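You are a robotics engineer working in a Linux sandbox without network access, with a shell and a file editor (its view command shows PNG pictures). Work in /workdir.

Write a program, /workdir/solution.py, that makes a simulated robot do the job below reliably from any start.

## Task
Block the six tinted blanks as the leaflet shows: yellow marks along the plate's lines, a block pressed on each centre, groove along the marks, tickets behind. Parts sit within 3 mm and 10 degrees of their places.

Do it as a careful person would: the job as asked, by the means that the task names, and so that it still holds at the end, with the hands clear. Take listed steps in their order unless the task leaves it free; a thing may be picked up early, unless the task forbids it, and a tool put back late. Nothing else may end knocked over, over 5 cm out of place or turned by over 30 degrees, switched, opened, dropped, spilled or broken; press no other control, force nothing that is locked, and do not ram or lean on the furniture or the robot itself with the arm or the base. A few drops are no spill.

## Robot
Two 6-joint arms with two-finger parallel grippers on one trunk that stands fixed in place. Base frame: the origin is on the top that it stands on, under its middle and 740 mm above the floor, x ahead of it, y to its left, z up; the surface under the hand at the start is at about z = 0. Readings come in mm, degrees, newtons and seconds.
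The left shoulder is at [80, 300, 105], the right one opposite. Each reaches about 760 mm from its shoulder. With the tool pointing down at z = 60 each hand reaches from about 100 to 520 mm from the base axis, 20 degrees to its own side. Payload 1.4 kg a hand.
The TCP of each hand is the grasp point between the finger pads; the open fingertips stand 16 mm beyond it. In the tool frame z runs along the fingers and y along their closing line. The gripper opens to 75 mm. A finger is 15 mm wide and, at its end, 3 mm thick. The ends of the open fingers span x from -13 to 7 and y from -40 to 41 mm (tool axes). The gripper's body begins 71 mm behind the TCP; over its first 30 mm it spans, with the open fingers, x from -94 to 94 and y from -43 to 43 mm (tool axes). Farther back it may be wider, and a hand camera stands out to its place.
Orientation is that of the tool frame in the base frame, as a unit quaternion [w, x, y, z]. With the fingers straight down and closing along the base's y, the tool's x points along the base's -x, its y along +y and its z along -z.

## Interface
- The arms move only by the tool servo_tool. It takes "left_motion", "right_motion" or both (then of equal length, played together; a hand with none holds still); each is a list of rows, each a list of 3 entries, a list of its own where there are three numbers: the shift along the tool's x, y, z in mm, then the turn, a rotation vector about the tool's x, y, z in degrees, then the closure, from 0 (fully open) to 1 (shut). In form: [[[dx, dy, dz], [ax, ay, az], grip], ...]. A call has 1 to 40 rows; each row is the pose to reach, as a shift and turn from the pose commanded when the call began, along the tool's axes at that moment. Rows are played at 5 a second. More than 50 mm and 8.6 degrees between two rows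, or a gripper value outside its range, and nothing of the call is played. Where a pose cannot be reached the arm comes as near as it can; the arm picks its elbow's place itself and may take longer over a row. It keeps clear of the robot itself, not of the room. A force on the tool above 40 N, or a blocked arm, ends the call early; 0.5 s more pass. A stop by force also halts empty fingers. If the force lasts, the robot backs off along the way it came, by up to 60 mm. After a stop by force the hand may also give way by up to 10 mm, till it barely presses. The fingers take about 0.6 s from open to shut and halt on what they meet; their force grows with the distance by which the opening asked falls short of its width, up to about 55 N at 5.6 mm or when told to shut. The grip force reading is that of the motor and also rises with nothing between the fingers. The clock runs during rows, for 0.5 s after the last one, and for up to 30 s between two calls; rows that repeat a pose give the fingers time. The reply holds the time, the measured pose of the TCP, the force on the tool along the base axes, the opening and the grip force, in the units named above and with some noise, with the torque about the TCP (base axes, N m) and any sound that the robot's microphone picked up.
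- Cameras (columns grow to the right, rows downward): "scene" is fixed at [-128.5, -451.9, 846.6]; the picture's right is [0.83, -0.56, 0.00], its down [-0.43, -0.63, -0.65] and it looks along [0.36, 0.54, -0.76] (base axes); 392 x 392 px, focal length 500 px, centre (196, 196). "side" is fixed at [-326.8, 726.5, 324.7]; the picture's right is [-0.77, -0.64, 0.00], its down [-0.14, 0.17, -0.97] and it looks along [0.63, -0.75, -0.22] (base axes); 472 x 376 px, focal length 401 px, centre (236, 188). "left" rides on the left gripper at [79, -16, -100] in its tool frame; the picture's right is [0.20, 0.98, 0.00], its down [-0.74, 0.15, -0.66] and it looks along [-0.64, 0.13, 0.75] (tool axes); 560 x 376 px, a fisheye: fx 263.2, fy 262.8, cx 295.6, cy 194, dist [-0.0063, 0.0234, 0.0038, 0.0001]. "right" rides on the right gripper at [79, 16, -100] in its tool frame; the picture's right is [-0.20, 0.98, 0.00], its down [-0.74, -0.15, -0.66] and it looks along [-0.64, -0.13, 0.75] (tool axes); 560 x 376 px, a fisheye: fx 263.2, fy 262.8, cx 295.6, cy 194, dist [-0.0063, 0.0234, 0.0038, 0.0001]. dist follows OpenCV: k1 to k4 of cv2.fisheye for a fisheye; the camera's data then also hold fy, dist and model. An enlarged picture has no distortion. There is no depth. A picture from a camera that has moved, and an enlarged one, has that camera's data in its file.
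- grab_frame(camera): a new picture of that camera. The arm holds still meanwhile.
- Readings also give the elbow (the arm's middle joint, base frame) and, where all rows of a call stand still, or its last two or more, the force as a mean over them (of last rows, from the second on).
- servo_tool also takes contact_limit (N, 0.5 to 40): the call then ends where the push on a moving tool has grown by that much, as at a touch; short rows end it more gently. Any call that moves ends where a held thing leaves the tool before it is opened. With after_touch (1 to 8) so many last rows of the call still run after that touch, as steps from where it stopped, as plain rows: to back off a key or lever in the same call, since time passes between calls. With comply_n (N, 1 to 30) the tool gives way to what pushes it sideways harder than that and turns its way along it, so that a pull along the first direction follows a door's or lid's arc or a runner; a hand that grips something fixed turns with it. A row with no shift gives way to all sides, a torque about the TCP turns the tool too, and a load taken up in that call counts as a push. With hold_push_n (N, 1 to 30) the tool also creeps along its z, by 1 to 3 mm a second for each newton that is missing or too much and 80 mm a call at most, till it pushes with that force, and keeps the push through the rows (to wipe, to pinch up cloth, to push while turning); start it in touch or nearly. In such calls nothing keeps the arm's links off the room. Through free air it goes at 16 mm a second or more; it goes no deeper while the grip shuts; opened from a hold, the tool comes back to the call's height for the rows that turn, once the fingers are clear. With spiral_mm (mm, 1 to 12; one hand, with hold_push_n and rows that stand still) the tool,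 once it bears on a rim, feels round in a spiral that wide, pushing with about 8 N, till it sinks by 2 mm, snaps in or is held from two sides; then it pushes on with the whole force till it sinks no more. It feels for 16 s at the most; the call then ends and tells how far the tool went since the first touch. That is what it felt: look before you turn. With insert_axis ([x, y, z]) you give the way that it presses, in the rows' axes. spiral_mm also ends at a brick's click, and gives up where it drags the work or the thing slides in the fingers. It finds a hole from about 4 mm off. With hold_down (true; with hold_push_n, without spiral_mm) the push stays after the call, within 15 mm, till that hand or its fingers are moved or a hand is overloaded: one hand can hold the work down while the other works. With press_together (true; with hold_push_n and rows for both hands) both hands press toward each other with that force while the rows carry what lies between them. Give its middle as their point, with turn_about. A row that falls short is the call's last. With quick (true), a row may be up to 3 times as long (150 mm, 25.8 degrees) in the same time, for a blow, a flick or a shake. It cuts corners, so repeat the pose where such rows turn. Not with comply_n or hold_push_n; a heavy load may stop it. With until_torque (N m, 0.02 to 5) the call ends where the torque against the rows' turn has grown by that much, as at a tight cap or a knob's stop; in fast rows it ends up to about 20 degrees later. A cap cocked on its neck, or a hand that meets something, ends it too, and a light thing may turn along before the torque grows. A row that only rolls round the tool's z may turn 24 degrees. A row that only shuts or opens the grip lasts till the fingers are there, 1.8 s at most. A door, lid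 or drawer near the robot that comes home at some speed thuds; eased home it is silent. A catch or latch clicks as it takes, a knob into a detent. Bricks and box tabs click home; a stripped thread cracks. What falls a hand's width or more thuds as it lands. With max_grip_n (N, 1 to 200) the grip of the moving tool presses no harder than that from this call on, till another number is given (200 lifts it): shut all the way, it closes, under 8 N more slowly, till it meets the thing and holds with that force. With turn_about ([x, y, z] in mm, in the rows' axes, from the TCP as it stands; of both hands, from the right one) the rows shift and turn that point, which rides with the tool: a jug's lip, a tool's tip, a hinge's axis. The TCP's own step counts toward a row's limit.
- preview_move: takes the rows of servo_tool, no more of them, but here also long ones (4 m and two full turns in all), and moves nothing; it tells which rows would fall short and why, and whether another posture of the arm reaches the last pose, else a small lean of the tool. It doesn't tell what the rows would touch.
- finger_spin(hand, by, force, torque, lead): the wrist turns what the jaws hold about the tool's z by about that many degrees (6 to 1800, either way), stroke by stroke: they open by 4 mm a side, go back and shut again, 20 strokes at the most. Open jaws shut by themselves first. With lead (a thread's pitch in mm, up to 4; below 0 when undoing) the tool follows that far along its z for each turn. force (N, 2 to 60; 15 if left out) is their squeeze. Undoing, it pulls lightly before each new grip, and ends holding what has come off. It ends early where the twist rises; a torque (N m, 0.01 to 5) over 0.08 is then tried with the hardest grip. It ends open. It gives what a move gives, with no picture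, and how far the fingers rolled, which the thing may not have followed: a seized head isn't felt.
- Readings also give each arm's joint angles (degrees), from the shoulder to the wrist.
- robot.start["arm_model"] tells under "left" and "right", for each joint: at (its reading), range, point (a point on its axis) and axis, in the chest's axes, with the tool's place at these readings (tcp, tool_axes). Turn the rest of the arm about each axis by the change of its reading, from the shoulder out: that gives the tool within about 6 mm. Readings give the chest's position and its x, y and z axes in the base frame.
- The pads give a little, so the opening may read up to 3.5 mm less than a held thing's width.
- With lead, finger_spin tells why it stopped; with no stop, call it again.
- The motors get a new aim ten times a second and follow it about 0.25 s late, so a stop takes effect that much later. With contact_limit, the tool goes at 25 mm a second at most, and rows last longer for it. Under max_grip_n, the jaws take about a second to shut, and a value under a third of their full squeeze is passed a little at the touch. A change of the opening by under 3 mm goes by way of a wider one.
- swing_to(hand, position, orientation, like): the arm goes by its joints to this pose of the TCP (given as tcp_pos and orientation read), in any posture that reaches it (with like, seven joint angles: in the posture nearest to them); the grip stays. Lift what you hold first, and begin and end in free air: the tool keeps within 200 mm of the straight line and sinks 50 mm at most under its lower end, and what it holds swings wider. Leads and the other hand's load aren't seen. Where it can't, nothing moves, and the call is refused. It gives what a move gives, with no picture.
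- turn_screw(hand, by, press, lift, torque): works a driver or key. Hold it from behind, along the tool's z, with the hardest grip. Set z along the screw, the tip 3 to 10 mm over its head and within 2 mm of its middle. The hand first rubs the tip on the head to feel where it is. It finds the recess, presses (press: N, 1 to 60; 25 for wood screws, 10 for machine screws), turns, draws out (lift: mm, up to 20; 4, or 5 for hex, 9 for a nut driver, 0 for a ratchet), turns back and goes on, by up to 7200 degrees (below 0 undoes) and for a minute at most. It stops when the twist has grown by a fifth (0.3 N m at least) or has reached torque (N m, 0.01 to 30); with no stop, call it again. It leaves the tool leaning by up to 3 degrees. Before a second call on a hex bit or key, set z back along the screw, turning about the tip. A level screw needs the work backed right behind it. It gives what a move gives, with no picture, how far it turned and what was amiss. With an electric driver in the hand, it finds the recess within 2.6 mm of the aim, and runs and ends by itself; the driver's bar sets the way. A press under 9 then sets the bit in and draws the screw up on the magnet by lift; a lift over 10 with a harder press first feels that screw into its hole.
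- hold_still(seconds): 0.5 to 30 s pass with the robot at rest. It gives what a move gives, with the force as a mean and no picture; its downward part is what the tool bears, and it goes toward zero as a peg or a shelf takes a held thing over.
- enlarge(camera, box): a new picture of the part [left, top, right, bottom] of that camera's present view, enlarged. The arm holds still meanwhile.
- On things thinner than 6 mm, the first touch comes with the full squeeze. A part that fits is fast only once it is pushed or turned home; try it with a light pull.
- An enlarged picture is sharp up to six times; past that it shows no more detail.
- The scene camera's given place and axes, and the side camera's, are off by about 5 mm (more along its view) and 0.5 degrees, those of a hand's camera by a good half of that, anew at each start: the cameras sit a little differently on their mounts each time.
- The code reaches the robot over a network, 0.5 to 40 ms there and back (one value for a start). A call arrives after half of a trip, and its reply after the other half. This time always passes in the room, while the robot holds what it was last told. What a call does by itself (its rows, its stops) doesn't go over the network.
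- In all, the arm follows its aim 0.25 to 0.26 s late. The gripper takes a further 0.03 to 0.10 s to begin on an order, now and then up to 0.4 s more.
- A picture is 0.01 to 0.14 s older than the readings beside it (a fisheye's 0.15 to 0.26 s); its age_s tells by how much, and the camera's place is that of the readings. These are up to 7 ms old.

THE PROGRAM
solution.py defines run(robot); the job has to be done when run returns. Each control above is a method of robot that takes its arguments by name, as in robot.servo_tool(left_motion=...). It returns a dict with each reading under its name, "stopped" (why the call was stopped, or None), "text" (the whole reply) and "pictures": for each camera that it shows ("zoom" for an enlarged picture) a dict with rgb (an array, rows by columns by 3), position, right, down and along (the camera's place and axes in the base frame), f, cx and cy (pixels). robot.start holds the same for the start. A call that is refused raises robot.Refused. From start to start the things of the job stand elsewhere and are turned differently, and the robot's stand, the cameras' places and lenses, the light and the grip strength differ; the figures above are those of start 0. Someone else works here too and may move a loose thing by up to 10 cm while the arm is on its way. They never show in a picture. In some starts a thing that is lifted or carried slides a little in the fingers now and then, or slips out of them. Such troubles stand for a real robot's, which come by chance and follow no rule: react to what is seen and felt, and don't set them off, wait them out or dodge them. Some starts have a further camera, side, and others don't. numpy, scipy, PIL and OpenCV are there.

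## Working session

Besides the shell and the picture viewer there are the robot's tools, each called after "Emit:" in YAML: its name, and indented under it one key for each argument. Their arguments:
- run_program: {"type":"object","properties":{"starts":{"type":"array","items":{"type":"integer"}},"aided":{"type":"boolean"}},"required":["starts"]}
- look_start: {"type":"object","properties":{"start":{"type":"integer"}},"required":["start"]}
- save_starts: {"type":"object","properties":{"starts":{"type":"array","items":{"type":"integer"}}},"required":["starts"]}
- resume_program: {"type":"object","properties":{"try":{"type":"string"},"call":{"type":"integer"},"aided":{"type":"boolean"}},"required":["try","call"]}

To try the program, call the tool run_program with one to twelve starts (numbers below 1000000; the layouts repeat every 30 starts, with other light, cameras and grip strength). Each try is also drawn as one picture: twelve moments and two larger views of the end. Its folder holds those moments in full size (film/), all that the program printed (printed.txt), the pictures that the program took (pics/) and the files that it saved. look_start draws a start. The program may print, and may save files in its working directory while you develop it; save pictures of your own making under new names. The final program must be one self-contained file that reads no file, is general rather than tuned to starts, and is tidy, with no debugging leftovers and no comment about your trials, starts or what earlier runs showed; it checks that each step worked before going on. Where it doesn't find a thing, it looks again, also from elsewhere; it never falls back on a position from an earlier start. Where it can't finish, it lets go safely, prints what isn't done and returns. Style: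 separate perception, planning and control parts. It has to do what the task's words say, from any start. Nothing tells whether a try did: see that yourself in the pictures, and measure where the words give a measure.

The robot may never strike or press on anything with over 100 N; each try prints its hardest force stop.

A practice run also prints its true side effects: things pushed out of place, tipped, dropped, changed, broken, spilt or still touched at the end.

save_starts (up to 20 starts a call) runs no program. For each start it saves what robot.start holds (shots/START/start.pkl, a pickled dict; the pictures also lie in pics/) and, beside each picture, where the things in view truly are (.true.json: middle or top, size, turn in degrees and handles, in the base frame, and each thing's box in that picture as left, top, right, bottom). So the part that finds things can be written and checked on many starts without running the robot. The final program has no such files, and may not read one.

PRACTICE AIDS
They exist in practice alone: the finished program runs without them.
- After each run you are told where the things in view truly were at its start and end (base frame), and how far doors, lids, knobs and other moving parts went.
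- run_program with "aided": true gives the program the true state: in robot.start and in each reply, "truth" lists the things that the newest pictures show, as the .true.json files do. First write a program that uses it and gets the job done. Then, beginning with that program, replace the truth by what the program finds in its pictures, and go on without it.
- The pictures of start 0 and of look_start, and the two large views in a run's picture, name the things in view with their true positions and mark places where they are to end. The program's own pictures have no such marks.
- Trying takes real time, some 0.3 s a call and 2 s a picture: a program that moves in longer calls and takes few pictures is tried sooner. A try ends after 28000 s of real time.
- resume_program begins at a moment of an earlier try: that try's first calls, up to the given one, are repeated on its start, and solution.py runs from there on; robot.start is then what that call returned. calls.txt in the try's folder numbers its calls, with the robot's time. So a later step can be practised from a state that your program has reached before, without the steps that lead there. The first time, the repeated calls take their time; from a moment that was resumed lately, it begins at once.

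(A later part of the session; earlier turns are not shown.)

```bash
cd /workdir && cat src/10_geometry.py src/20_edges.py
```

```text
"""Block six tinted lens blanks on the blocking plate, as the leaflet shows.

The arms' readings are off by millimetres and degrees, so every grasp and every placing is
steered by the hand camera: edge models of the plate, the boards, the parts and the fingers are
traced in each picture. Lengths are in mm, angles in degrees, poses are 4 x 4 matrices.
"""
import itertools
from contextlib import suppress
from dataclasses import dataclass, field
from functools import lru_cache

import cv2
import numpy as np
from scipy import ndimage
from scipy.optimize import linear_sum_assignment
from scipy.spatial import ConvexHull
from scipy.spatial.transform import Rotation


class Setback(Exception):
    """A step did not work, perhaps because a part was not where it was thought to be."""

    def __init__(self, reason, part=None):
        super().__init__(reason)
        self.part = part


# ======================================================================================
# Geometry
# ======================================================================================

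X, Y, Z = np.eye(3)


def shift(x=0.0, y=0.0, z=0.0):
    pose = np.eye(4)
    pose[:3, 3] = x, y, z
    return pose


def twist(vector):
    """The pose with the shift vector[:3] and the rotation vector vector[3:]."""
    pose = shift(*vector[:3])
    pose[:3, :3] = cv2.Rodrigues(np.radians(np.asarray(vector[3:6], float)))[0]
    return pose


def untwist(pose):
    return np.r_[pose[:3, 3], Rotation.from_matrix(pose[:3, :3]).as_rotvec(degrees=True)]


def turn(axis, degrees):
    return twist(np.r_[0, 0, 0, axis * degrees])


def flat(x, y, yaw, z=0.0):
    return shift(x, y, z) @ turn(Z, yaw)


def inverse(pose):
    return np.linalg.inv(pose)


def carry(pose, points):
    return np.asarray(points, float) @ pose[:3, :3].T + pose[:3, 3]


def unit(vectors):
    vectors = np.asarray(vectors, float)
    return vectors / np.maximum(np.linalg.norm(vectors, axis=-1, keepdims=True), 1e-9)


def wrap(degrees, period=360.0):
    return (degrees + period / 2) % period - period / 2


def yaw_of(pose):
    return np.degrees(np.arctan2(pose[1, 0], pose[0, 0]))


def distance(a, b):
    """How far apart two poses are, seen from above."""
    return float(np.linalg.norm(a[:2, 3] - b[:2, 3]))


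@dataclass
class Solid:
    """A convex body, kept as its bounding planes and as points along its edges."""

    planes: np.ndarray
    wire: np.ndarray

    @classmethod
    def hull(cls, corners):
        corners = np.array(corners, float)
        planes = np.unique(ConvexHull(corners).equations.round(4), axis=0)
        touching = (np.abs(corners @ planes[:, :3].T + planes[:, 3]) < 0.05).astype(int)
        pairs = corners[np.argwhere(np.triu(touching @ touching.T >= 2, 1))]
        wire = [np.linspace(a, b, 2 + int(np.linalg.norm(b - a) / 6)) for a, b in pairs]
        return cls(planes, np.unique(np.concatenate(wire), axis=0))

    @classmethod
    def box(cls, xs, ys, zs):
        return cls.hull(list(itertools.product(xs, ys, zs)))

    @classmethod
    def drum(cls, x, y, radii, zs, sides=16):
        """An upright cylinder; radii is one number or the two half axes of an oval."""
        angles = np.arange(sides) * 2 * np.pi / sides
        ring = np.c_[np.cos(angles), np.sin(angles)] * radii + [x, y]
        return cls.hull([(*point, z) for point in ring for z in zs])

    def at(self, pose):
        return Solid(self.planes @ inverse(pose), carry(pose, self.wire))

    def clearance(self, points):
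        """A lower bound of each point's distance from the body; negative inside."""
        return (points @ self.planes[:, :3].T + self.planes[:, 3]).max(axis=-1)

    def gap(self, other):
        return min(self.clearance(other.wire).min(), other.clearance(self.wire).min())

    def hides(self, eye, points, margin):
        """Whether the body, grown by the margin, lies between the eye and each point."""
        start = self.planes[:, :3] @ eye + self.planes[:, 3] - margin
        slope = (points - eye) @ self.planes[:, :3].T
        slope = np.where(np.abs(slope) < 1e-9, 1e-9, slope)
        crossing = -start / slope
        enters = np.where(slope < 0, crossing, 0.0).max(axis=-1)
        leaves = np.where(slope > 0, crossing, 1.0).min(axis=-1)
        return enters < np.minimum(leaves, 1.0)


class Kinematics:
    """Forward and inverse kinematics of one arm, for many postures at a time.

    errors holds by how much the six joints read off, then the shift and the tilt of the arm's foot.
    """

    JOINTS, EXACT = [0, 1, 3, 4, 5, 6], np.zeros(11)
    SHOULDER, ELBOW, WRIST, ROLL = 1, 2, [3, 4, 5], 5

    def __init__(self, start, side):
        model = start["arm_model"][side]
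        chest = np.eye(4)
        chest[:3, :3] = np.array(start["chest axes"]).T
        chest[:3, 3] = start["chest position"]
        self.rest = np.array(model["at"])[self.JOINTS]
        self.limits = np.array(model["range"], float)[self.JOINTS]
        self.limits[self.ELBOW, 0] += 6.0        # the arm is not steady when nearly straight
        self.points = carry(chest, model["point"])[self.JOINTS]
        self.axes = unit(np.array(model["axis"])[self.JOINTS] @ chest[:3, :3].T)
        tool = shift(*model["tcp"])
        tool[:3, :3] = Rotation.from_matrix(np.array(model["tool_axes"]).T).as_matrix()
        self.tool = chest @ tool
        self.base = self.points[0]

    def _links(self, joints, errors):
        """The motion of each link away from the rest posture."""
        angles = np.radians(joints + errors[:6] - self.rest)
        motion, links = shift(*self.base) @ twist(np.r_[errors[6:], 0]) @ shift(*-self.base), []
        for k, (point, axis) in enumerate(zip(self.points, self.axes)):
            cross = np.cross(np.eye(3), axis)
            angle = angles[..., k, None, None]
            spin = np.eye(3) + np.sin(angle) * cross + (1 - np.cos(angle)) * (cross @ cross)
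            step = np.zeros(spin.shape[:-2] + (4, 4))
            step[..., :3, :3], step[..., :3, 3], step[..., 3, 3] = spin, point - spin @ point, 1
            motion = motion @ step
            links.append(motion)
        return links

    def forward(self, joints, errors=EXACT):
        return self._links(np.asarray(joints, float), errors)[-1] @ self.tool

    def _rates(self, links, points):
        """For each joint, the velocity of a point of the hand and the hand's spin, per radian."""
        rates = []
        for link, point, axis in zip(links, self.points, self.axes):
            direction = link[..., :3, :3] @ axis
            pivot = link[..., :3, :3] @ point + link[..., :3, 3]
            rates.append(np.concatenate([np.cross(direction, points - pivot), direction], axis=-1))
        return np.stack(rates, axis=-2)

    def rates(self, joints, point, errors=EXACT):
        return self._rates(self._links(joints, errors), point)

    def azimuth(self, point):
        offset = np.asarray(point)[..., :2] - self.base[:2]
        return np.degrees(np.arctan2(offset[..., 1], offset[..., 0]))

    def _seed(self, poses):
        heading = self.azimuth(poses[:, :3, 3] - 150 * poses[:, :3, 2])
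        facing = np.degrees(np.arctan2(-poses[:, 0, 1], poses[:, 1, 1]))
        joints = np.tile(self.rest, (len(poses), 1))
        joints[:, 0] = heading * np.sign(self.axes[0, 2])
        joints[:, self.ROLL] = wrap(facing - heading) * np.sign(self.axes[self.ROLL, 2])
        return joints

    def solve(self, poses, errors=EXACT, seed=None):
        """Joint readings for a stack of poses, and how far each stays from the joints' ends.

        That margin is negative for a pose out of reach.
        """
        poses = np.reshape(poses, (-1, 4, 4))
        joints = self._seed(poses) if seed is None else np.tile(seed, (len(poses), 1))
        lever = 200.0
        for _ in range(25):
            links = self._links(joints, errors)
            tool = links[-1] @ self.tool
            spin = Rotation.from_matrix(poses[:, :3, :3] @ tool[:, :3, :3].transpose(0, 2, 1))
            error = np.c_[poses[:, :3, 3] - tool[:, :3, 3], lever * spin.as_rotvec()]
            miss = np.linalg.norm(error, axis=1)
            if miss.max() < 0.01:
                break
            rates = self._rates(links, tool[:, :3, 3]) * np.repeat([1, lever], 3)
            normal = rates @ rates.transpose(0, 2, 1) + 4.0 * np.eye(6)
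            step = np.degrees(np.linalg.solve(normal, rates @ error[..., None])[..., 0])
            joints = joints + step * np.minimum(1, 25 / (np.abs(step).max(axis=1) + 1e-9))[:, None]
            joints[:, self.ELBOW] = np.clip(joints[:, self.ELBOW], *self.limits[self.ELBOW])
        joints[:, self.ROLL] = wrap(joints[:, self.ROLL])
        room = np.minimum(joints - self.limits[:, 0], self.limits[:, 1] - joints)
        room[:, self.ELBOW] /= 4
        return joints, np.where(miss < 0.3, room.min(axis=1), -miss)


# ======================================================================================
# Models: the edges that a camera can trace on each thing, and the room that it fills
# ======================================================================================

LIGHT, YELLOW, RED, BLUE = range(4)      # picture channels
HIGHER, LOWER, EITHER = 1, -1, 0         # the channel inside an edge, against outside


class Edges:
    """Sample points along edges, as a table with one row for each point.

    tangent runs along the edge and inward points to the thing's side of it. With a width, the
    edge is a stripe. With faces, the normals on its two sides, it counts only as a silhouette.
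    With clear, it counts only where so many mm behind it hold nothing of the thing itself.
    """

    COLUMNS = ("point", "tangent", "inward", "faces", "channel", "sign", "width", "clear")

    def __init__(self, **columns):
        self.__dict__.update(columns)

    @classmethod
    def sample(cls, points, tangent, inward, sign, channel=LIGHT, width=0.0, faces=(0, 0), clear=0.0):
        count = len(points)
        rows = lambda value: np.broadcast_to(value, (count, 3)).astype(float)
        return cls(point=rows(points), tangent=unit(rows(tangent)), inward=unit(rows(inward)),
                   faces=np.stack([rows(face) for face in faces], axis=1),
                   channel=np.full(count, channel), sign=np.full(count, sign),
                   width=np.full(count, float(width)), clear=np.full(count, float(clear)))

    @classmethod
    def line(cls, a, b, spacing, inward, sign, **looks):
        a, b = np.array(a, float), np.array(b, float)
        count = max(1, round(np.linalg.norm(b - a) / spacing))
        share = (np.arange(count)[:, None] + 0.5) / count
        return cls.sample(a + share * (b - a), b - a, inward, sign, **looks)

    @classmethod
    def stripe(cls, a, b, spacing, width, sign=LOWER, **looks):
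        across = np.cross(np.subtract(b, a), Z)
        return cls.line(a, b, spacing, across, sign, width=width, **looks)

    @classmethod
    def rectangle(cls, xs, ys, z, spacing, sign, **looks):
        corners = [np.array([xs[i], ys[j], z], float) for i, j in ((0, 0), (1, 0), (1, 1), (0, 1))]
        return cls.join(cls.line(a, b, spacing, np.cross(Z, b - a), sign, **looks)
                        for a, b in zip(corners, corners[1:] + corners[:1]))

    @classmethod
    def rim(cls, centre, radii, count, sign, end=None, **looks):
        """A level circle or oval. With end (Z or -Z) it is that end of a drum, in silhouette."""
        angles = (np.arange(count) + 0.5) * 2 * np.pi / count
        radii = np.r_[np.broadcast_to(radii, 2), 0]
        spokes = np.c_[np.cos(angles), np.sin(angles), np.zeros(count)]
        tangent = np.cross(Z, spokes) * radii
        outward = unit(np.cross(tangent, Z))
        if end is None:
            return cls.sample(spokes * radii + centre, tangent, -outward, sign, **looks)
        return cls.sample(spokes * radii + centre, tangent, -outward - end, sign,
                          faces=(outward, end), clear=25, **looks)

    @classmethod
    def join(cls, tables):
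        tables = list(tables)
        return cls(**{name: np.concatenate([getattr(table, name) for table in tables])
                      for name in cls.COLUMNS})

    def __len__(self):
        return len(self.point)

    def __getitem__(self, rows):
        return Edges(**{name: getattr(self, name)[rows] for name in self.COLUMNS})

    def at(self, pose):
        spin = pose[:3, :3].T
        return Edges(point=carry(pose, self.point), tangent=self.tangent @ spin,
                     inward=self.inward @ spin, faces=self.faces @ spin,
                     channel=self.channel, sign=self.sign, width=self.width, clear=self.clear)

    def facing(self, eye):
        """Which rows can show from there, by the faces on their two sides."""
        toward = np.einsum("nkj,nj->nk", self.faces, eye - self.point)
        return toward.prod(axis=1) <= 0
```

```bash
cd /workdir && cat src/22_models.py src/30_trace.py
```

```text
@dataclass
class Model:
    edges: Edges
    solids: list
    slab: list = field(default_factory=list)      # more of its body, which hides nothing

    @property
    def middle(self):
        return self.slab[0].wire.mean(axis=0)


COLUMNS = {"grey": 80.0, "brown": 0.0, "green": -80.0}     # the plate's y for each tint
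ROWS = {"red": -40.0, "blue": 40.0}                        # the plate's x for each block colour
PLATE_OUTLINE = (-85.0, 114.8), (-125.0, 125.0)
PLATE_TOP, PLATE_SEAT_TOP, PIN_TOP, SLOT_TOP = 10.0, 22.0, 28.0, 23.0
SEAT_RADIUS, PIN_OFFSET, SLOT_X, SLOT_DEPTH = 18.55, 21.3, 100.0, SLOT_TOP - PLATE_TOP
BOARD_OUTLINE, LINER = ((-124.5, 144.8), (-31.7, 99.7)), ((-120.0, 10.0), (55.9, 98.2))
BOARD_TOP, LINER_TOP, BOARD_SEAT_TOP, HOLDER_TOP = 7.6, 9.4, 20.0, 21.0
BOARD_SEATS, BOARD_HOLDERS, HOLDER_Y = (-85.0, 0.0, 85.0), (31.3, 101.5, 136.5), 65.0
BLANK_RADIUS, BLANK_RIM, BLANK_TOP = 27.6, 5.0, 8.0
MARK_TOP, MARK_WIDTH, DOT_RADIUS, DOT_X = 8.35, 1.5, 2.2, 20.1
FLANGE, PAD, FLANGE_TOP = (12.5, 9.47), 0.6, 2.85
HUB_RADIUS, BLOCK_TOP, GROOVE_HALF, GROOVE_FLOOR = 7.47, 13.85, 1.42, 11.25
TICKET_HALF, TICKET_HEIGHT, TICKET_THICKNESS = 30.0, 50.0, 1.1
TICKET_TINT = [(x, 0, z) for x in range(-24, 25, 4) for z in (20, 24, 48)] + [
    (x, 0, z) for x in (-28.2, 28.2) for z in range(28, 47, 3)]          # points on its tinted card
TICKET_LABEL = [(x, 0, z) for x in range(-22, 23, 4) for z in (30, 43)]  # and on its pale label
BLANK_TINT = [(x, y, BLANK_TOP - 1) for x in range(-18, 19, 4) for y in (-17, -13, 13, 17)]
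FINGER_END = 16.0
DOWN = np.diag([-1.0, 1.0, -1.0, 1.0])                     # fingers down, closing along y


def mirrored(model):
    flip = np.diag([1.0, -1.0, 1.0, 1.0])
    return Model(model.edges.at(flip), [solid.at(flip) for solid in model.solids],
                 [solid.at(flip) for solid in model.slab])


def plate_model():
    """The plate about the middle of its six seats, x away from the robot."""
    edges = [Edges.rectangle(*PLATE_OUTLINE, PLATE_TOP, 5, HIGHER)]
    solids = []
    for x, y in itertools.product(ROWS.values(), COLUMNS.values()):
        edges.append(Edges.rim((x, y, PLATE_SEAT_TOP), SEAT_RADIUS, 16, EITHER))
        solids.append(Solid.drum(x, y, SEAT_RADIUS, (PLATE_TOP, PLATE_SEAT_TOP)))
        for dx, dy in itertools.product((-PIN_OFFSET, PIN_OFFSET), repeat=2):
            solids.append(Solid.drum(x + dx, y + dy, 2.5, (PLATE_TOP, PIN_TOP), sides=4))
    for x in ROWS.values():
        edges.append(Edges.stripe((x, -122, PLATE_TOP), (x, 122, PLATE_TOP), 3, 0.8))
    letters = [((22, 43.8), (33, 43.8)), ((19.7, 34), (19.7, 41)),
               ((-60, 44.66), (-50, 44.66)), ((-48, 38), (-48, 42))]
    for (a, b), y in itertools.product(letters, (0, -80)):
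        edges.append(Edges.stripe((*a, PLATE_TOP), (*b, PLATE_TOP), 2, 2.5).at(shift(y=y)))
    for y in COLUMNS.values():
        edges.append(Edges.stripe((SLOT_X, y - 29, SLOT_TOP), (SLOT_X, y + 29, SLOT_TOP), 4, 2.3))
        solids.append(Solid.box((SLOT_X - 5, SLOT_X + 5), (y - 35, y + 35), (PLATE_TOP, SLOT_TOP)))
    leaflet = Solid.hull([(x, y, z) for x, z in ((190, 0), (340, 265), (400, 0), (400, 265))
                          for y in (-350, 350)])
    return Model(Edges.join(edges), solids + [leaflet], [Solid.box(*PLATE_OUTLINE, (0, PLATE_TOP))])


def board_model(holders):
    """The left board about its middle seat, y away from the plate."""
    edges = [Edges.rectangle(*BOARD_OUTLINE, BOARD_TOP, 5, EITHER),
             Edges.rectangle(*LINER, LINER_TOP, 4, HIGHER, channel=YELLOW)]
    edges += [Edges.rim((x, 0, BOARD_SEAT_TOP), SEAT_RADIUS, 16, EITHER) for x in BOARD_SEATS]
    solids = [Solid.drum(x, 0, SEAT_RADIUS, (BOARD_TOP, BOARD_SEAT_TOP)) for x in BOARD_SEATS]
    solids += [Solid.box((x - 5, x + 5), (HOLDER_Y - 35, HOLDER_Y + 35), (BOARD_TOP, HOLDER_TOP))
               for x in holders]
    slabs = [Solid.box(*BOARD_OUTLINE, (0, BOARD_TOP)), Solid.box(*LINER, (0, LINER_TOP))]
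    return Model(Edges.join(edges), solids, slabs)


def blank_model():
    """A blank about the middle of its underside, x along the yellow marks."""
    def dome(x):
        return x, 0, MARK_TOP - (BLANK_TOP - BLANK_RIM) * (x / BLANK_RADIUS) ** 2

    edges = [Edges.rim((0, 0, 0), BLANK_RADIUS, 60, LOWER, end=-Z),
             Edges.rim((0, 0, BLANK_RIM), BLANK_RADIUS, 60, LOWER, end=Z)]
    edges += [Edges.stripe(dome(side * 4), dome(side * 16), 1.0, MARK_WIDTH, HIGHER, channel=YELLOW)
              for side in (-1, 1)]
    edges += [Edges.rim(dome(x), DOT_RADIUS, 6, HIGHER, channel=YELLOW) for x in (-DOT_X, 0, DOT_X)]
    return Model(Edges.join(edges), [Solid.drum(0, 0, BLANK_RADIUS, (0, BLANK_RIM))],
                 [Solid.drum(0, 0, 12, (0, BLANK_TOP), sides=8)])


def block_model(channel):
    """A block about the middle of its pad, x along the groove."""
    edges = [Edges.rim((0, 0, PAD), FLANGE, 64, HIGHER, end=-Z, channel=channel),
             Edges.rim((0, 0, FLANGE_TOP), FLANGE, 64, HIGHER, end=Z, channel=channel)]
    top = Edges.rim((0, 0, BLOCK_TOP), HUB_RADIUS, 56, HIGHER, end=Z, channel=channel)
    edges.append(top[np.abs(top.point[:, 1]) > GROOVE_HALF + 0.3])
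    for angle in range(0, 360, 10):
        side = Edges.line((HUB_RADIUS, 0, FLANGE_TOP + 4), (HUB_RADIUS, 0, GROOVE_FLOOR), 1.2, -X, HIGHER,
                          channel=channel, faces=(turn(Z, -5)[:3, 0], turn(Z, 5)[:3, 0]), clear=25)
        edges.append(side.at(turn(Z, angle)))
    solids = [Solid.drum(0, 0, FLANGE, (PAD, FLANGE_TOP)),
              Solid.drum(0, 0, HUB_RADIUS, (FLANGE_TOP, GROOVE_FLOOR))]
    arc = np.radians(np.linspace(-78, 78, 7))
    for s in (1, -1):
        edges += [Edges.line((-6, s * GROOVE_HALF, z), (6, s * GROOVE_HALF, z), 2, s * Y, HIGHER, channel=channel)
                  for z in (GROOVE_FLOOR, BLOCK_TOP)]
        solids.append(Solid.hull([(HUB_RADIUS * np.sin(a), s * HUB_RADIUS * np.cos(a), z)
                                  for a in arc for z in (GROOVE_FLOOR - 2, BLOCK_TOP)]))
    return Model(Edges.join(edges), solids)


def ticket_model():
    """A ticket about the middle of its lower edge, x along that edge."""
    half = np.array([TICKET_HALF, TICKET_THICKNESS / 2, TICKET_HEIGHT / 2])
    edges = []
    for run, one, other in ((X, Y, Z), (Y, Z, X), (Z, X, Y)):
        for a, b in itertools.product((one, -one), (other, -other)):
            middle = (a + b + Z) * half
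            edges.append(Edges.line(middle - run * half, middle + run * half, min(2.0, run @ half / 2),
                                    -(a + b) * half, EITHER, faces=(a, b)))
    label = Edges.rectangle((-26.65, 26.65), (27.6, 46.0), 0, 2.5, HIGHER).at(turn(X, 90))
    label.faces[:] = (0, 1, -0.08), (0, -1, -0.08)         # it does not show from near edge-on
    edges += [label.at(shift(y=side * half[1])) for side in (1, -1)]
    return Model(Edges.join(edges), [Solid.box(*zip((Z - 1) * half, (Z + 1) * half))])


@lru_cache(maxsize=None)
def hand_solids(opening):
    """The fingers at this opening and the gripper's body, in the tool frame."""
    levels = [(FINGER_END, -5, 3), (-12, -29, 7.5), (-71, -85, 31)]      # z, back's x, thickness
    fingers = [Solid.hull([(x, side * (opening / 2 + y), z) for z, back, thick in levels[k:k + 2]
                           for x, y in ((7, 0), (7, thick), (back, 0), (back, 3))])
               for k in (0, 1) for side in (1, -1)]
    return fingers + [Solid.box((-94, 10), (-94, 94), (-101, -71))]


def finger_edges(opening, side):
    """The outline of the open fingers as their camera sees it; side is 1 for the left hand."""
    edges = []
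    for s in (1, -1):
        def outline(a, b, share, inward):
            a, b = (np.array([x, s * (opening / 2 + y), z]) for x, y, z in (a, b))
            edges.append(Edges.line(a + share[0] * (b - a), a + share[1] * (b - a), 2, inward, LOWER))

        outline((7.1, 2.35, 16), (7.1, 7.48, -12.35), (0.12, 0.9), -s * Y)
        outline((7.1, 7.48, -12.35), (7.1, 22.47, -48), (0.08, 0.8), -s * Y)
        outline((-2.18, -0.55, 16), (-37.77, 1.34, -22), (0.1, 0.9), X + s * Y)
    return Edges.join(edges)


FIXTURES = {"plate": plate_model(), "left board": board_model(BOARD_HOLDERS),
            "right board": mirrored(board_model(()))}
ROBOT_FOOT = Solid.drum(0, 0, 50, (0, 150))
CAMERA_BRACKET = Solid.box((10, 94), (-43, 43), (-125, -71))
BLANK, TICKET = blank_model(), ticket_model()
BLOCKS = {"red": block_model(RED), "blue": block_model(BLUE)}


# ======================================================================================
# Perception
# ======================================================================================

class Picture:
    """A picture with its lens. Points are given in the camera's own frame."""

    def __init__(self, data, white=None):
        self.rgb = np.asarray(data["rgb"], np.float32)
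        self.height, self.width = self.rgb.shape[:2]
        self.focal = np.array([data["f"], data.get("fy", data["f"])], float)
        self.centre = np.array([data["cx"], data["cy"]], float) - 0.5
        self.fisheye = np.array(data["dist"]) if data.get("model") == "fisheye" else None
        self.pose = shift(*data["position"])
        axes = np.array([data["right"], data["down"], data["along"]], float).T
        self.pose[:3, :3] = Rotation.from_matrix(axes).as_matrix()
        self.white = self._white() if white is None else white
        self.balanced = self.rgb / self.white
        red, green, blue = np.moveaxis(self.balanced, -1, 0)
        self.channels = [(red + green + blue) / 3, np.minimum(red, green) - blue,
                         red - 1.3 * np.maximum(green, blue), blue - 1.3 * red]

    def _white(self):
        """The colour that the pale surfaces have in this picture."""
        pixels = self.rgb[::4, ::4].reshape(-1, 3) + 1
        darkest = pixels.min(axis=1)
        pale = pixels[darkest >= np.percentile(darkest, 75)]
        return np.median(pale, axis=0).astype(np.float32)

    def project(self, points):
        if self.fisheye is None:
            plane = points[..., :2] / np.maximum(points[..., 2:], 1e-3)
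        else:
            off_axis = np.maximum(np.linalg.norm(points[..., :2], axis=-1), 1e-9)
            angle = np.arctan2(off_axis, points[..., 2])
            bent = angle * np.polyval([*self.fisheye[::-1], 1], angle ** 2)
            plane = points[..., :2] * (bent / off_axis)[..., None]
        return plane * self.focal + self.centre

    def shows(self, points, border=4):
        pixels = self.project(points)
        inside = (pixels > border) & (pixels < [self.width - 1 - border, self.height - 1 - border])
        return inside.all(axis=-1) & (points[..., 2] > 0.5 * np.linalg.norm(points, axis=-1))

    @staticmethod
    def read(image, pixels):
        pixels = pixels.astype(np.float32)
        return cv2.remap(image, pixels[..., 0], pixels[..., 1], cv2.INTER_LINEAR,
                         borderMode=cv2.BORDER_REPLICATE)


@dataclass
class Fit:
    state: np.ndarray
    covariance: np.ndarray
    found: np.ndarray        # for each edge point, whether the picture shows it there

    @property
    def share(self):
        return float(self.found.mean()) if len(self.found) else 0.0


class Tracer:
    """Fits a state so that the edges which it predicts lie on the edges of a picture.

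    place(state) gives the edges in the camera's frame. The state has a Gaussian prior.
    """

    STEP = 0.5               # pixels between the samples across an edge
    FAINT, CLEAR = 0.025, 0.09

    def __init__(self, picture, place, mean, covariance):
        self.picture, self.place = picture, place
        self.mean, self.covariance = np.asarray(mean, float), covariance
        self.root = np.linalg.cholesky(covariance + 1e-9 * np.eye(len(mean)))
        self.noise = max(0.5, picture.focal[0] / 700)
        self.random = np.random.default_rng(0)

    def fit(self):
        guess = np.zeros(len(self.mean))
        for scale in (1.0, 0.4):
            guess, spread = self._search(guess, scale)
            if spread < 8:
                break
        return self.polish(self.mean + self.root @ guess)

    def polish(self, state):
        guess = np.linalg.solve(self.root, state - self.mean)
        for reach in (5, 3.5, 2.5):
            guess, information, found = self._refine(guess, reach * self.noise)
        covariance = self.root @ np.linalg.inv(information) @ self.root.T
        return Fit(self.mean + self.root @ guess, covariance, found)

    def _linearise(self, guess):
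        """The edges in the picture, and how fast each moves across itself with the state."""
        project, state = self.picture.project, self.mean + self.root @ guess
        edges = self.place(state)
        pixels = project(edges.point)
        along = unit(project(edges.point + 0.1 * edges.tangent) - pixels)
        across = along @ [[0, 1], [-1, 0]]
        scale = 10 * ((project(edges.point - 0.1 * edges.inward) - pixels) * across).sum(axis=1)
        across *= np.where(scale < 0, -1, 1)[:, None]
        rates = [((project(self.place(state + 0.01 * column).point) - pixels) * across).sum(axis=1)
                 for column in self.root.T]
        return edges, pixels, along, across, np.abs(scale), 100 * np.array(rates).T

    def _responses(self, edges, pixels, along, across, scale, reach):
        """How much the picture looks like each edge, at offsets of up to reach across it."""
        count, spare = int(reach / self.STEP) + 2, 28
        offsets = np.arange(-count - spare, count + spare + 1) * self.STEP
        profiles = np.zeros((len(edges), len(offsets)), np.float32)
        for channel in np.unique(edges.channel):
            rows = edges.channel == channel
            line = pixels[rows, None] + across[rows, None] * offsets[:, None]
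            for aside in (-2, -1, 0, 1, 2):
                profiles[rows] += self.picture.read(self.picture.channels[channel],
                                                    line + aside * along[rows, None]) / 5
        fall = -7 * ndimage.gaussian_filter1d(profiles, 1.8, axis=1, order=1)
        fall *= np.where(edges.sign == LOWER, -1, 1)[:, None]
        fall[edges.sign == EITHER] = np.abs(fall[edges.sign == EITHER])
        outline = np.isin(edges.channel, (RED, BLUE))          # a block's colour has to end there
        fall[outline] -= np.maximum(np.roll(profiles[outline], -6, axis=1), 0)
        half = np.where(edges.width > 0, np.clip(np.round(edges.width * scale), 3, 20), 0)
        columns = np.arange(spare, spare + 2 * count + 1)
        outer = np.take_along_axis(fall, columns + half.astype(int)[:, None], axis=1)
        inner = -np.take_along_axis(fall, columns - half.astype(int)[:, None], axis=1)
        stripe = 0.6 * np.minimum(outer, inner) + 0.2 * (outer + inner)
        return np.where(edges.width[:, None] > 0, stripe, outer), offsets[columns]

    def _search(self, guess, scale):
        """A cross-entropy search of the prior, from blurred to sharp, for the best match."""
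        *seen, rates = self._linearise(guess)
        rates = rates * scale
        spread = np.linalg.norm(rates, axis=1)
        typical = float(np.median(spread))
        if typical < self.noise:
            return guess, typical
        response, offsets = self._responses(*seen, min(90, 3.5 * np.percentile(spread, 80) + 3))
        peaks = (response >= ndimage.maximum_filter1d(response, 5, axis=1)) * np.clip(
            (response - self.FAINT) / (self.CLEAR - self.FAINT), 0, 1).astype(np.float32)
        basis = np.linalg.svd(rates, full_matrices=False)[2][:12].T
        some = np.linspace(0, len(rates) - 1, min(len(rates), 300)).astype(int)
        moves, peaks = (rates[some] @ basis / self.STEP).astype(np.float32), peaks[some]
        blurred = {}

        def merit(samples, blur):
            level = max(0, int(round(2 * np.log2(max(blur / self.noise, 1)))))
            if level not in blurred:
                sigma = self.noise * 2 ** (level / 2) / self.STEP
                near = np.minimum(ndimage.gaussian_filter1d(peaks, sigma, axis=1) * 2.5 * sigma, 1)
                blurred[level] = np.pad(near - near.mean(axis=1, keepdims=True), ((0, 0), (1, 1)))
            table = blurred[level]
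            columns = (samples.astype(np.float32) @ moves.T + (table.shape[1] / 2)).astype(int)
            match = table[np.arange(len(table)), np.clip(columns, 0, table.shape[1] - 1)].sum(axis=1)
            return match - 0.4 * ((guess + scale * samples @ basis.T) ** 2).sum(axis=1)

        results = [np.zeros(basis.shape[1])]
        for sharpness in (0.5, 0.3, 0.2) if typical > 3 * self.noise else (0.4,):
            centre, shape = results[0], 1.5 * np.eye(basis.shape[1])
            for _ in range(14):
                samples = self.random.multivariate_normal(centre, shape, 1200, method="cholesky")
                blur = np.sqrt(np.median(((moves @ shape) * moves).sum(axis=1))) * self.STEP
                best = samples[np.argsort(merit(samples, sharpness * blur))[-50:]]
                centre, shape = best.mean(axis=0), 0.15 * shape + 0.9 * np.cov(best.T)
                if blur < self.noise:
                    break
            results.append(centre)
        results = np.array(results)
        return guess + scale * basis @ results[merit(results, 1.4 * self.noise).argmax()], typical

    def _refine(self, guess, reach):
        """One robust least-squares step onto the nearest edges."""
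        *seen, rates = self._linearise(guess)
        response, offsets = self._responses(*seen, reach)
        rows = np.arange(len(response))
        best = 1 + (response * np.exp(-0.5 * (offsets / reach) ** 2))[:, 1:-1].argmax(axis=1)
        for _ in range(2):
            uphill = np.sign(response[rows, best + 1] - response[rows, best - 1]).astype(int)
            better = response[rows, best + uphill] > response[rows, best]
            best = np.clip(best + uphill * better, 1, len(offsets) - 2)
        before, peak, after = (response[rows, best + k] for k in (-1, 0, 1))
        bend = np.minimum(before - 2 * peak + after, -1e-9)
        gap = offsets[best] + self.STEP * np.clip(0.5 * (before - after) / bend, -1, 1)
        trust = np.clip((peak - self.FAINT) / (self.CLEAR - self.FAINT), 0, 1)
        trust *= (peak >= before) & (peak >= after)
        step = np.zeros_like(guess)
        for _ in range(6):
            miss = (gap - rates @ step) / max(self.noise, reach / 4)
            weighted = rates.T * trust / (1 + miss ** 2) ** 2 / (2 * self.noise) ** 2
            information = weighted @ rates + np.eye(len(guess))
            step = np.linalg.solve(information, weighted @ gap - guess)
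        found = (trust > 0.1) & (np.abs(gap - rates @ step) < 1.6 * self.noise)
        return guess + step, information, found
```

```bash
cd /workdir && cat src/32_scene.py src/34_spot.py
```

```text
@dataclass(eq=False)
class Part:
    """A blank, block or ticket. Its pose is kept relative to the fixture or hand that has it."""

    kind: str
    colour: str
    model: Model
    support: str
    local: np.ndarray
    redness: float = 0.0

    def __str__(self):
        return f"{self.colour} {self.kind}"


class Scene:
    """What is known of the bench: the fixtures, the parts, and how far the arms read off.

    The fixtures' (x, y, yaw) and both arms' errors form one Gaussian estimate.
    """

    SLOTS = {"plate": np.arange(0, 3), "left board": np.arange(3, 6), "right board": np.arange(6, 9),
             "left": np.arange(9, 20), "right": np.arange(20, 31)}
    ARM_ERRORS = (1.2, 1.2, 1.2, 3.5, 2.5, 3.5, 25, 15, 10, 0.5, 1.0)
    STOCK = {"blank": 6, "block": 6, "ticket": 3}

    def __init__(self):
        self.state, self.covariance = np.zeros(31), np.zeros((31, 31))
        self.fixtures, self.parts, self.arms = [], [], {}

    def add_arm(self, arm):
        """Enters an arm. Whatever its errors, its fingertips are at first about where they read."""
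        self.arms[arm.side] = arm
        self.loosen(arm.side, self.ARM_ERRORS)
        self.tighten(lambda state: self.frame(arm.side, state)[:3, 3], 3.0)

    def all_of(self, kind):
        return [part for part in self.parts if part.kind == kind]

    def missing(self):
        return [kind for kind, count in self.STOCK.items() if len(self.all_of(kind)) < count]

    def add_part(self, part):
        """Adds a part and names its tint: by rank, once all of its kind are known."""
        self.parts.append(part)
        if part.kind != "block":
            tints = ["green", "grey", "brown"]
            part.colour = tints[np.searchsorted([-0.14, 0.11], part.redness)]
            ranked = sorted(self.all_of(part.kind), key=lambda other: other.redness)
            if len(ranked) == self.STOCK[part.kind]:
                for rank, other in enumerate(ranked):
                    other.colour = tints[3 * rank // len(ranked)]

    def loosen(self, name, spread):
        """Adds doubt to the first of a fixture's or an arm's numbers."""
        slot = self.SLOTS[name][:len(spread)]
        self.covariance[slot, slot] += np.square(spread)

    def tighten(self, measure, spread):
        """Takes it that a function of the state is what the estimate says, to within a spread."""
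        rates = np.array([measure(self.state + 0.01 * step) - measure(self.state)
                          for step in np.eye(len(self.state))]) / 0.01
        links = self.covariance @ rates
        doubt = rates.T @ links + spread ** 2 * np.eye(rates.shape[1])
        self.covariance = self.covariance - links @ np.linalg.solve(doubt, links.T)

    def frame(self, name, state=None):
        """The true pose of a fixture or of a hand."""
        values = (self.state if state is None else state)[self.SLOTS[name]]
        if name in self.arms:
            return self.arms[name].kinematics.forward(self.arms[name].joints, values)
        return flat(*values)

    def pose(self, part, state=None):
        return self.frame(part.support, state) @ part.local

    def put(self, part, pose, support=None):
        """Notes a part's pose; without a support it goes with the nearest fixture."""
        part.support = support or min(self.fixtures, key=lambda name: distance(self.frame(name), pose))
        part.local = inverse(self.frame(part.support)) @ pose

    def things(self, state=None):
        """Each fixture and part with its model and pose."""
        return ([(name, FIXTURES[name], self.frame(name, state)) for name in self.fixtures]
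                + [(part, part.model, self.pose(part, state)) for part in self.parts])

    def solids(self, state=None):
        """Every solid that can hide something, with its owner."""
        solids = [(owner, solid.at(pose)) for owner, model, pose in self.things(state)
                  for solid in model.solids]
        for side, arm in self.arms.items():
            pose = self.frame(side, state)
            solids += [(side, solid.at(pose)) for solid in hand_solids(round(arm.opening))]
        return solids

    def obstacles(self, but):
        """What a hand must keep clear of, but for the parts named."""
        feet = [ROBOT_FOOT.at(shift(*arm.kinematics.base[:2])) for arm in self.arms.values()]
        return [ROBOT_FOOT, *feet] + [solid.at(pose) for owner, model, pose in self.things()
                                      if owner not in but for solid in model.solids + model.slab]

    def floors(self, points):
        """The height of whatever would bear a part at each (x, y)."""
        heights = np.zeros(len(points))
        for solid in self.obstacles(but=[part for part in self.parts
                                         if part.kind != "blank" or part.support in self.arms]):
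            top = solid.wire[:, 2].max()
            over = solid.clearance(np.c_[points, np.full(len(points), top - 1)]) < 0
            heights[over] = np.maximum(heights[over], top)
        return heights

    def view(self, arm, picture, state=None):
        return View(picture, self.frame(arm.side, state) @ arm.mount, self.solids(state))

    def anchor(self, name, place, arm, picture):
        """Enters a fixture just spotted, if it can be traced there.

        Where it lies in the picture is surer than where it lies on the bench.
        """
        def pixels(state):
            pose = inverse(self.frame(arm.side, state) @ arm.mount) @ self.frame(name, state)
            return picture.project(carry(pose, corners)).ravel()

        before = self.state.copy(), self.covariance.copy(), self.fixtures
        slot, corners = self.SLOTS[name], [(x, y, PLATE_TOP) for x in (-60, 60) for y in (-60, 60)]
        self.fixtures = [other for other in self.fixtures if other != name] + [name]
        self.state[slot] = place
        self.covariance[slot, :] = self.covariance[:, slot] = 0
        self.loosen(name, (30, 30, 8))
        self.tighten(pixels, 5.0)
        if self.align(arm, picture, name):
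            return True
        self.state, self.covariance, self.fixtures = before
        return False

    def align(self, arm, picture, wanted=None):
        """Corrects the estimate by a hand camera's picture, if the fixtures can be traced in it.

        Where one of them traces badly, the estimate may be too sure, so it is doubted and tried again.
        """
        fit, shares = self._trace_fixtures(arm, picture)
        if min(shares.values(), default=1) < 0.6:
            self.covariance, sure = self.covariance.copy(), self.covariance
            self.loosen(arm.side, np.full(6, 1.0))
            for name in self.fixtures:
                self.loosen(name, (8, 8, 1.5))
            wide, wide_shares = self._trace_fixtures(arm, picture)
            self.covariance = sure
            if wide_shares and wide.share > fit.share + 0.06:
                fit, shares = wide, wide_shares
        if wanted and shares.get(wanted, 0) < 0.5 or shares and fit.share < 0.5:
            return False
        if shares:
            self.state, self.covariance = fit.state, (fit.covariance + fit.covariance.T) / 2
        return True

    def _trace_fixtures(self, arm, picture):
        """The best fit of the state to a picture, and how well each fixture in view traces by it."""
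        def place(state):
            to_camera = inverse(self.frame(arm.side, state) @ arm.mount)
            return Edges.join(edges.at(to_camera @ self.frame(name, state))
                              for name, edges in visible.items())

        state = self.state
        for again in (False, True):
            view = self.view(arm, picture, state)
            visible = {name: view.visible(FIXTURES[name], self.frame(name, state), name, margin=2)
                       for name in self.fixtures}
            owners = np.repeat(self.fixtures, [len(edges) for edges in visible.values()])
            if len(owners) < 30:
                return None, {}
            tracer = Tracer(picture, place, self.state, self.covariance)
            fit = tracer.polish(state) if again else tracer.fit()
            state = fit.state
        return fit, {name: fit.found[owners == name].mean()
                     for name, edges in visible.items() if len(edges) >= min(60, len(owners) / 3)}


class View:
    """A picture with its camera's true pose, and the solids that may stand in its way."""

    def __init__(self, picture, pose, solids):
        self.picture, self.pose, self.solids = picture, pose, solids
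        self.eye, self.to_camera = pose[:3, 3], inverse(pose)

    def pixels(self, points):
        return self.picture.project(carry(self.to_camera, points))

    def sees(self, points, owner=None, margin=1.0, only=None):
        """Which points show past all solids but their owner's; with only, past those owners'."""
        seen = self.picture.shows(carry(self.to_camera, points))
        for other, solid in self.solids:
            if other != owner and (only is None or other in only):
                seen[seen] = ~solid.hides(self.eye, points[seen], margin)
        return seen

    def visible(self, model, pose, owner, margin=1.0):
        """The model's edges that would show with the thing at that pose."""
        edges = model.edges.at(pose)
        seen = edges.facing(self.eye) & self.sees(edges.point, owner, margin)
        ends = edges.point + edges.clear[:, None] * unit(edges.point - self.eye)
        for solid in model.solids:
            seen[seen] = ~solid.at(pose).hides(self.eye, ends[seen], -0.4)
        return model.edges[seen]

    def trace(self, model, pose, spread, part=None):
        """Fits a part near a pose. Gives the new pose, and the share of its edges that show.

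        Its coloured edges tell most, so their share counts once more, in a geometric mean.
        """
        state, covariance = np.zeros(6), np.diag(np.square(spread))
        for again in (False, True):
            edges = self.visible(model, pose @ twist(state), part)
            if len(edges) < 12:
                return pose, 0.0
            tracer = Tracer(self.picture, lambda s: edges.at(self.to_camera @ pose @ twist(s)),
                            np.zeros(6), covariance)
            fit = tracer.polish(state) if again else tracer.fit()
            state = fit.state
        coloured = fit.found[edges.channel != LIGHT]
        return pose @ twist(state), np.sqrt(fit.share * (coloured.mean() if len(coloured) >= 6 else fit.share))

    def colours(self, points, owner):
        """The colours at those of the points that show, darkest first."""
        colours = self.picture.read(self.picture.balanced, self.pixels(points)[None])[0]
        colours = colours[self.sees(points, owner)]
        return colours[np.argsort(colours.sum(axis=1))]

    def from_above(self, grid, z):
        """The picture laid onto a grid of (x, y) at a height, and where that grid shows."""
        points = np.dstack([grid, np.full(grid.shape[:2], z)])
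        coarse = points[::3, ::3]
        seen = self.sees(coarse.reshape(-1, 3), margin=3, only=("left", "right"))
        seen = seen.reshape(coarse.shape[:2]).repeat(3, 0).repeat(3, 1)[:len(grid), :grid.shape[1]]
        return self.picture.read(self.picture.balanced, self.pixels(points)), seen


def grid_about(centre, half, pitch):
    xs, ys = (middle + np.arange(-round(h / pitch), round(h / pitch) + 1) * pitch
              for middle, h in zip(centre, np.broadcast_to(half, 2)))
    return np.dstack(np.meshgrid(xs, ys, indexing="ij"))


def high_pass(image, seen, sigma):
    weight = seen.astype(np.float32)
    local = cv2.GaussianBlur(image * weight, (0, 0), sigma)
    return weight * (image - local / (cv2.GaussianBlur(weight, (0, 0), sigma) + 1e-3))


def shade(rgb):
    return np.log(rgb.mean(axis=-1) + 0.05)


def hue(rgb, high, low):
    """By how much the colour channels named high exceed those named low."""
    levels = np.log(rgb + 0.05)
    return levels[..., high].min(axis=-1) - levels[..., low].max(axis=-1)


def inside(x, y, xs, ys):
    return (x > xs[0]) & (x < xs[1]) & (y > ys[0]) & (y < ys[1])


def plate_sketch(x, y):
    """The plate from above, as layers of (height, what to measure, its usual range, drawing)."""
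    slab = inside(x, y, *PLATE_OUTLINE) * 1.0
    ink = 0.4 * inside(x, y, (-81, -73), (-48, 48))
    ink += (np.abs(np.abs(x) - 40) < 0.5) * (np.abs(wrap(y, 80)) > 20) * slab
    for row in (y, y + 80):
        ink += inside(x, row, (19, 33), (42.5, 45)) | inside(x, row, (18.5, 21), (33, 45))
        ink += 0.7 * inside(x, row, (-61, -47), (33, 46))
    return [(PLATE_TOP, shade, 0.15, slab - ink), (PLATE_TOP, lambda c: hue(c, [1], [0]), 0.05, -slab)]


def board_sketch(x, y):
    blanks = sum(np.hypot(x - seat, y) < BLANK_RADIUS for seat in BOARD_SEATS)
    return [(BOARD_SEAT_TOP + BLANK_RIM, shade, 0.6, -1.0 * blanks),
            (LINER_TOP, lambda c: hue(c, [0, 1], [2]), 0.15, inside(x, y, *LINER) * 1.0)]


SKETCHES = {"plate": plate_sketch, "left board": board_sketch,
            "right board": lambda x, y: board_sketch(x, -y)}


BENCH = (330.0, 200.0), (300.0, 600.0)        # middle and half size of the area searched
BESIDE = {"left board": (-30, 200), "right board": (-30, -200)}      # about where, from the plate
PITCH = 2.5


def match_sketch(view, name, grid):
    """For each point of the grid, how well a fixture's sketch matches there, and at which yaw."""
    border, sigma = 56, 5
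    fine = grid_about((0, 0), border * PITCH, PITCH / 3)
    layers = []
    for z, measure, usual, _ in SKETCHES[name](fine[..., 0], fine[..., 1]):
        rgb, seen = view.from_above(grid, z)
        layer = np.clip(high_pass(measure(rgb), seen, sigma) / usual, -1, 1)
        layers.append(np.pad(layer, border))
    yaws, matches = np.arange(-24, 25, 3), []
    for yaw in yaws:
        local = fine @ turn(Z, yaw)[:2, :2]
        match = 0
        for layer, (*_, drawing) in zip(layers, SKETCHES[name](local[..., 0], local[..., 1])):
            drawing = cv2.resize(drawing.astype(np.float32), (2 * border + 1,) * 2,
                                 interpolation=cv2.INTER_AREA)
            drawing -= cv2.GaussianBlur(drawing, (0, 0), sigma)
            match = match + cv2.matchTemplate(layer, drawing, cv2.TM_CCOEFF_NORMED) / len(layers)
        matches.append(match)
    return np.max(matches, axis=0), yaws[np.argmax(matches, axis=0)]


def spot_fixture(view, name, centre):
    """The best match of one fixture near a point: (match, (x, y, yaw))."""
    grid = grid_about(centre, 240, PITCH)
    match, yaw = match_sketch(view, name, grid)
    cell = np.unravel_index((match * (np.abs(grid - centre).max(axis=-1) < 120)).argmax(), match.shape)
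    return float(match[cell]), (*grid[cell], yaw[cell])


def spot_fixtures(view):
    """The best match of the plate with a board on either side: {name: (x, y, yaw)}."""
    grid = grid_about(*BENCH, PITCH)
    maps = {name: match_sketch(view, name, grid) for name in SKETCHES}
    window = np.array([300.0, 150.0])
    total = maps["plate"][0].copy()
    for name, offset in BESIDE.items():
        nearby = ndimage.maximum_filter(maps[name][0], (window / PITCH).astype(int))
        total += ndimage.shift(nearby, -np.divide(offset, PITCH), order=0)
    cells = {"plate": np.unravel_index(total.argmax(), total.shape)}
    for name, offset in BESIDE.items():
        near = (np.abs(grid - grid[cells["plate"]] - offset) <= window / 2).all(axis=-1)
        cells[name] = np.unravel_index((maps[name][0] * near).argmax(), total.shape)
    return {name: (*grid[cell], maps[name][1][cell]) for name, cell in cells.items()}


def spot_discs(view, centre, half, z, measure, radius):
    """The middles (x, y) of the patches of about that radius in which the measure is high."""
    pitch = radius / 8
    grid = grid_about(centre, half + 2 * radius, pitch)
    rgb, seen = view.from_above(grid, z)
    level, seen = np.clip(measure(rgb), 0, 1), seen.astype(np.float32)
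    away = np.linalg.norm(grid_about((0, 0), 2 * radius, pitch), axis=-1) / radius

    def mean(mask):
        kernel = mask.astype(np.float32) / mask.sum()
        return cv2.filter2D(level * seen, -1, kernel) / np.maximum(cv2.filter2D(seen, -1, kernel), 0.6)

    contrast = mean(away < 0.95) - mean((away > 1.2) & (away < 1.7))
    peaks = (contrast > 0.35) & (contrast == ndimage.maximum_filter(contrast, 15))
    return [point for point in grid[peaks] if np.abs(point - centre).max() < half]


def darkness(rgb):
    return (0.55 - rgb.mean(axis=-1)) / 0.2


def block_colour(colour):
    """A measure that is high on such a block. Red has to be redder than a brown blank."""
    high, low, least = ([0], [1, 2], 0.35) if colour == "red" else ([2], [0, 1], 0.15)
    return lambda rgb: (hue(rgb, high, low) - least) / 0.25


def redness_of(colours):
    """How red a tint is, by the darker half of its colours, which is free of glare; or None."""
    if len(colours) < 10:
        return None
    return float(hue(np.median(colours[:len(colours) // 2], axis=0), [0], [1]))


def best_trace(view, model, guesses, spread, part=None):
    """The pose that traces best from several guesses, or None if none of them does."""
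    traces = [view.trace(model, guess, spread, part) for guess in guesses]
    pose, share = max(traces, key=lambda trace: trace[1])
    return pose if share > (KNOWN_SHARE if part else NEW_SHARE) else None
```

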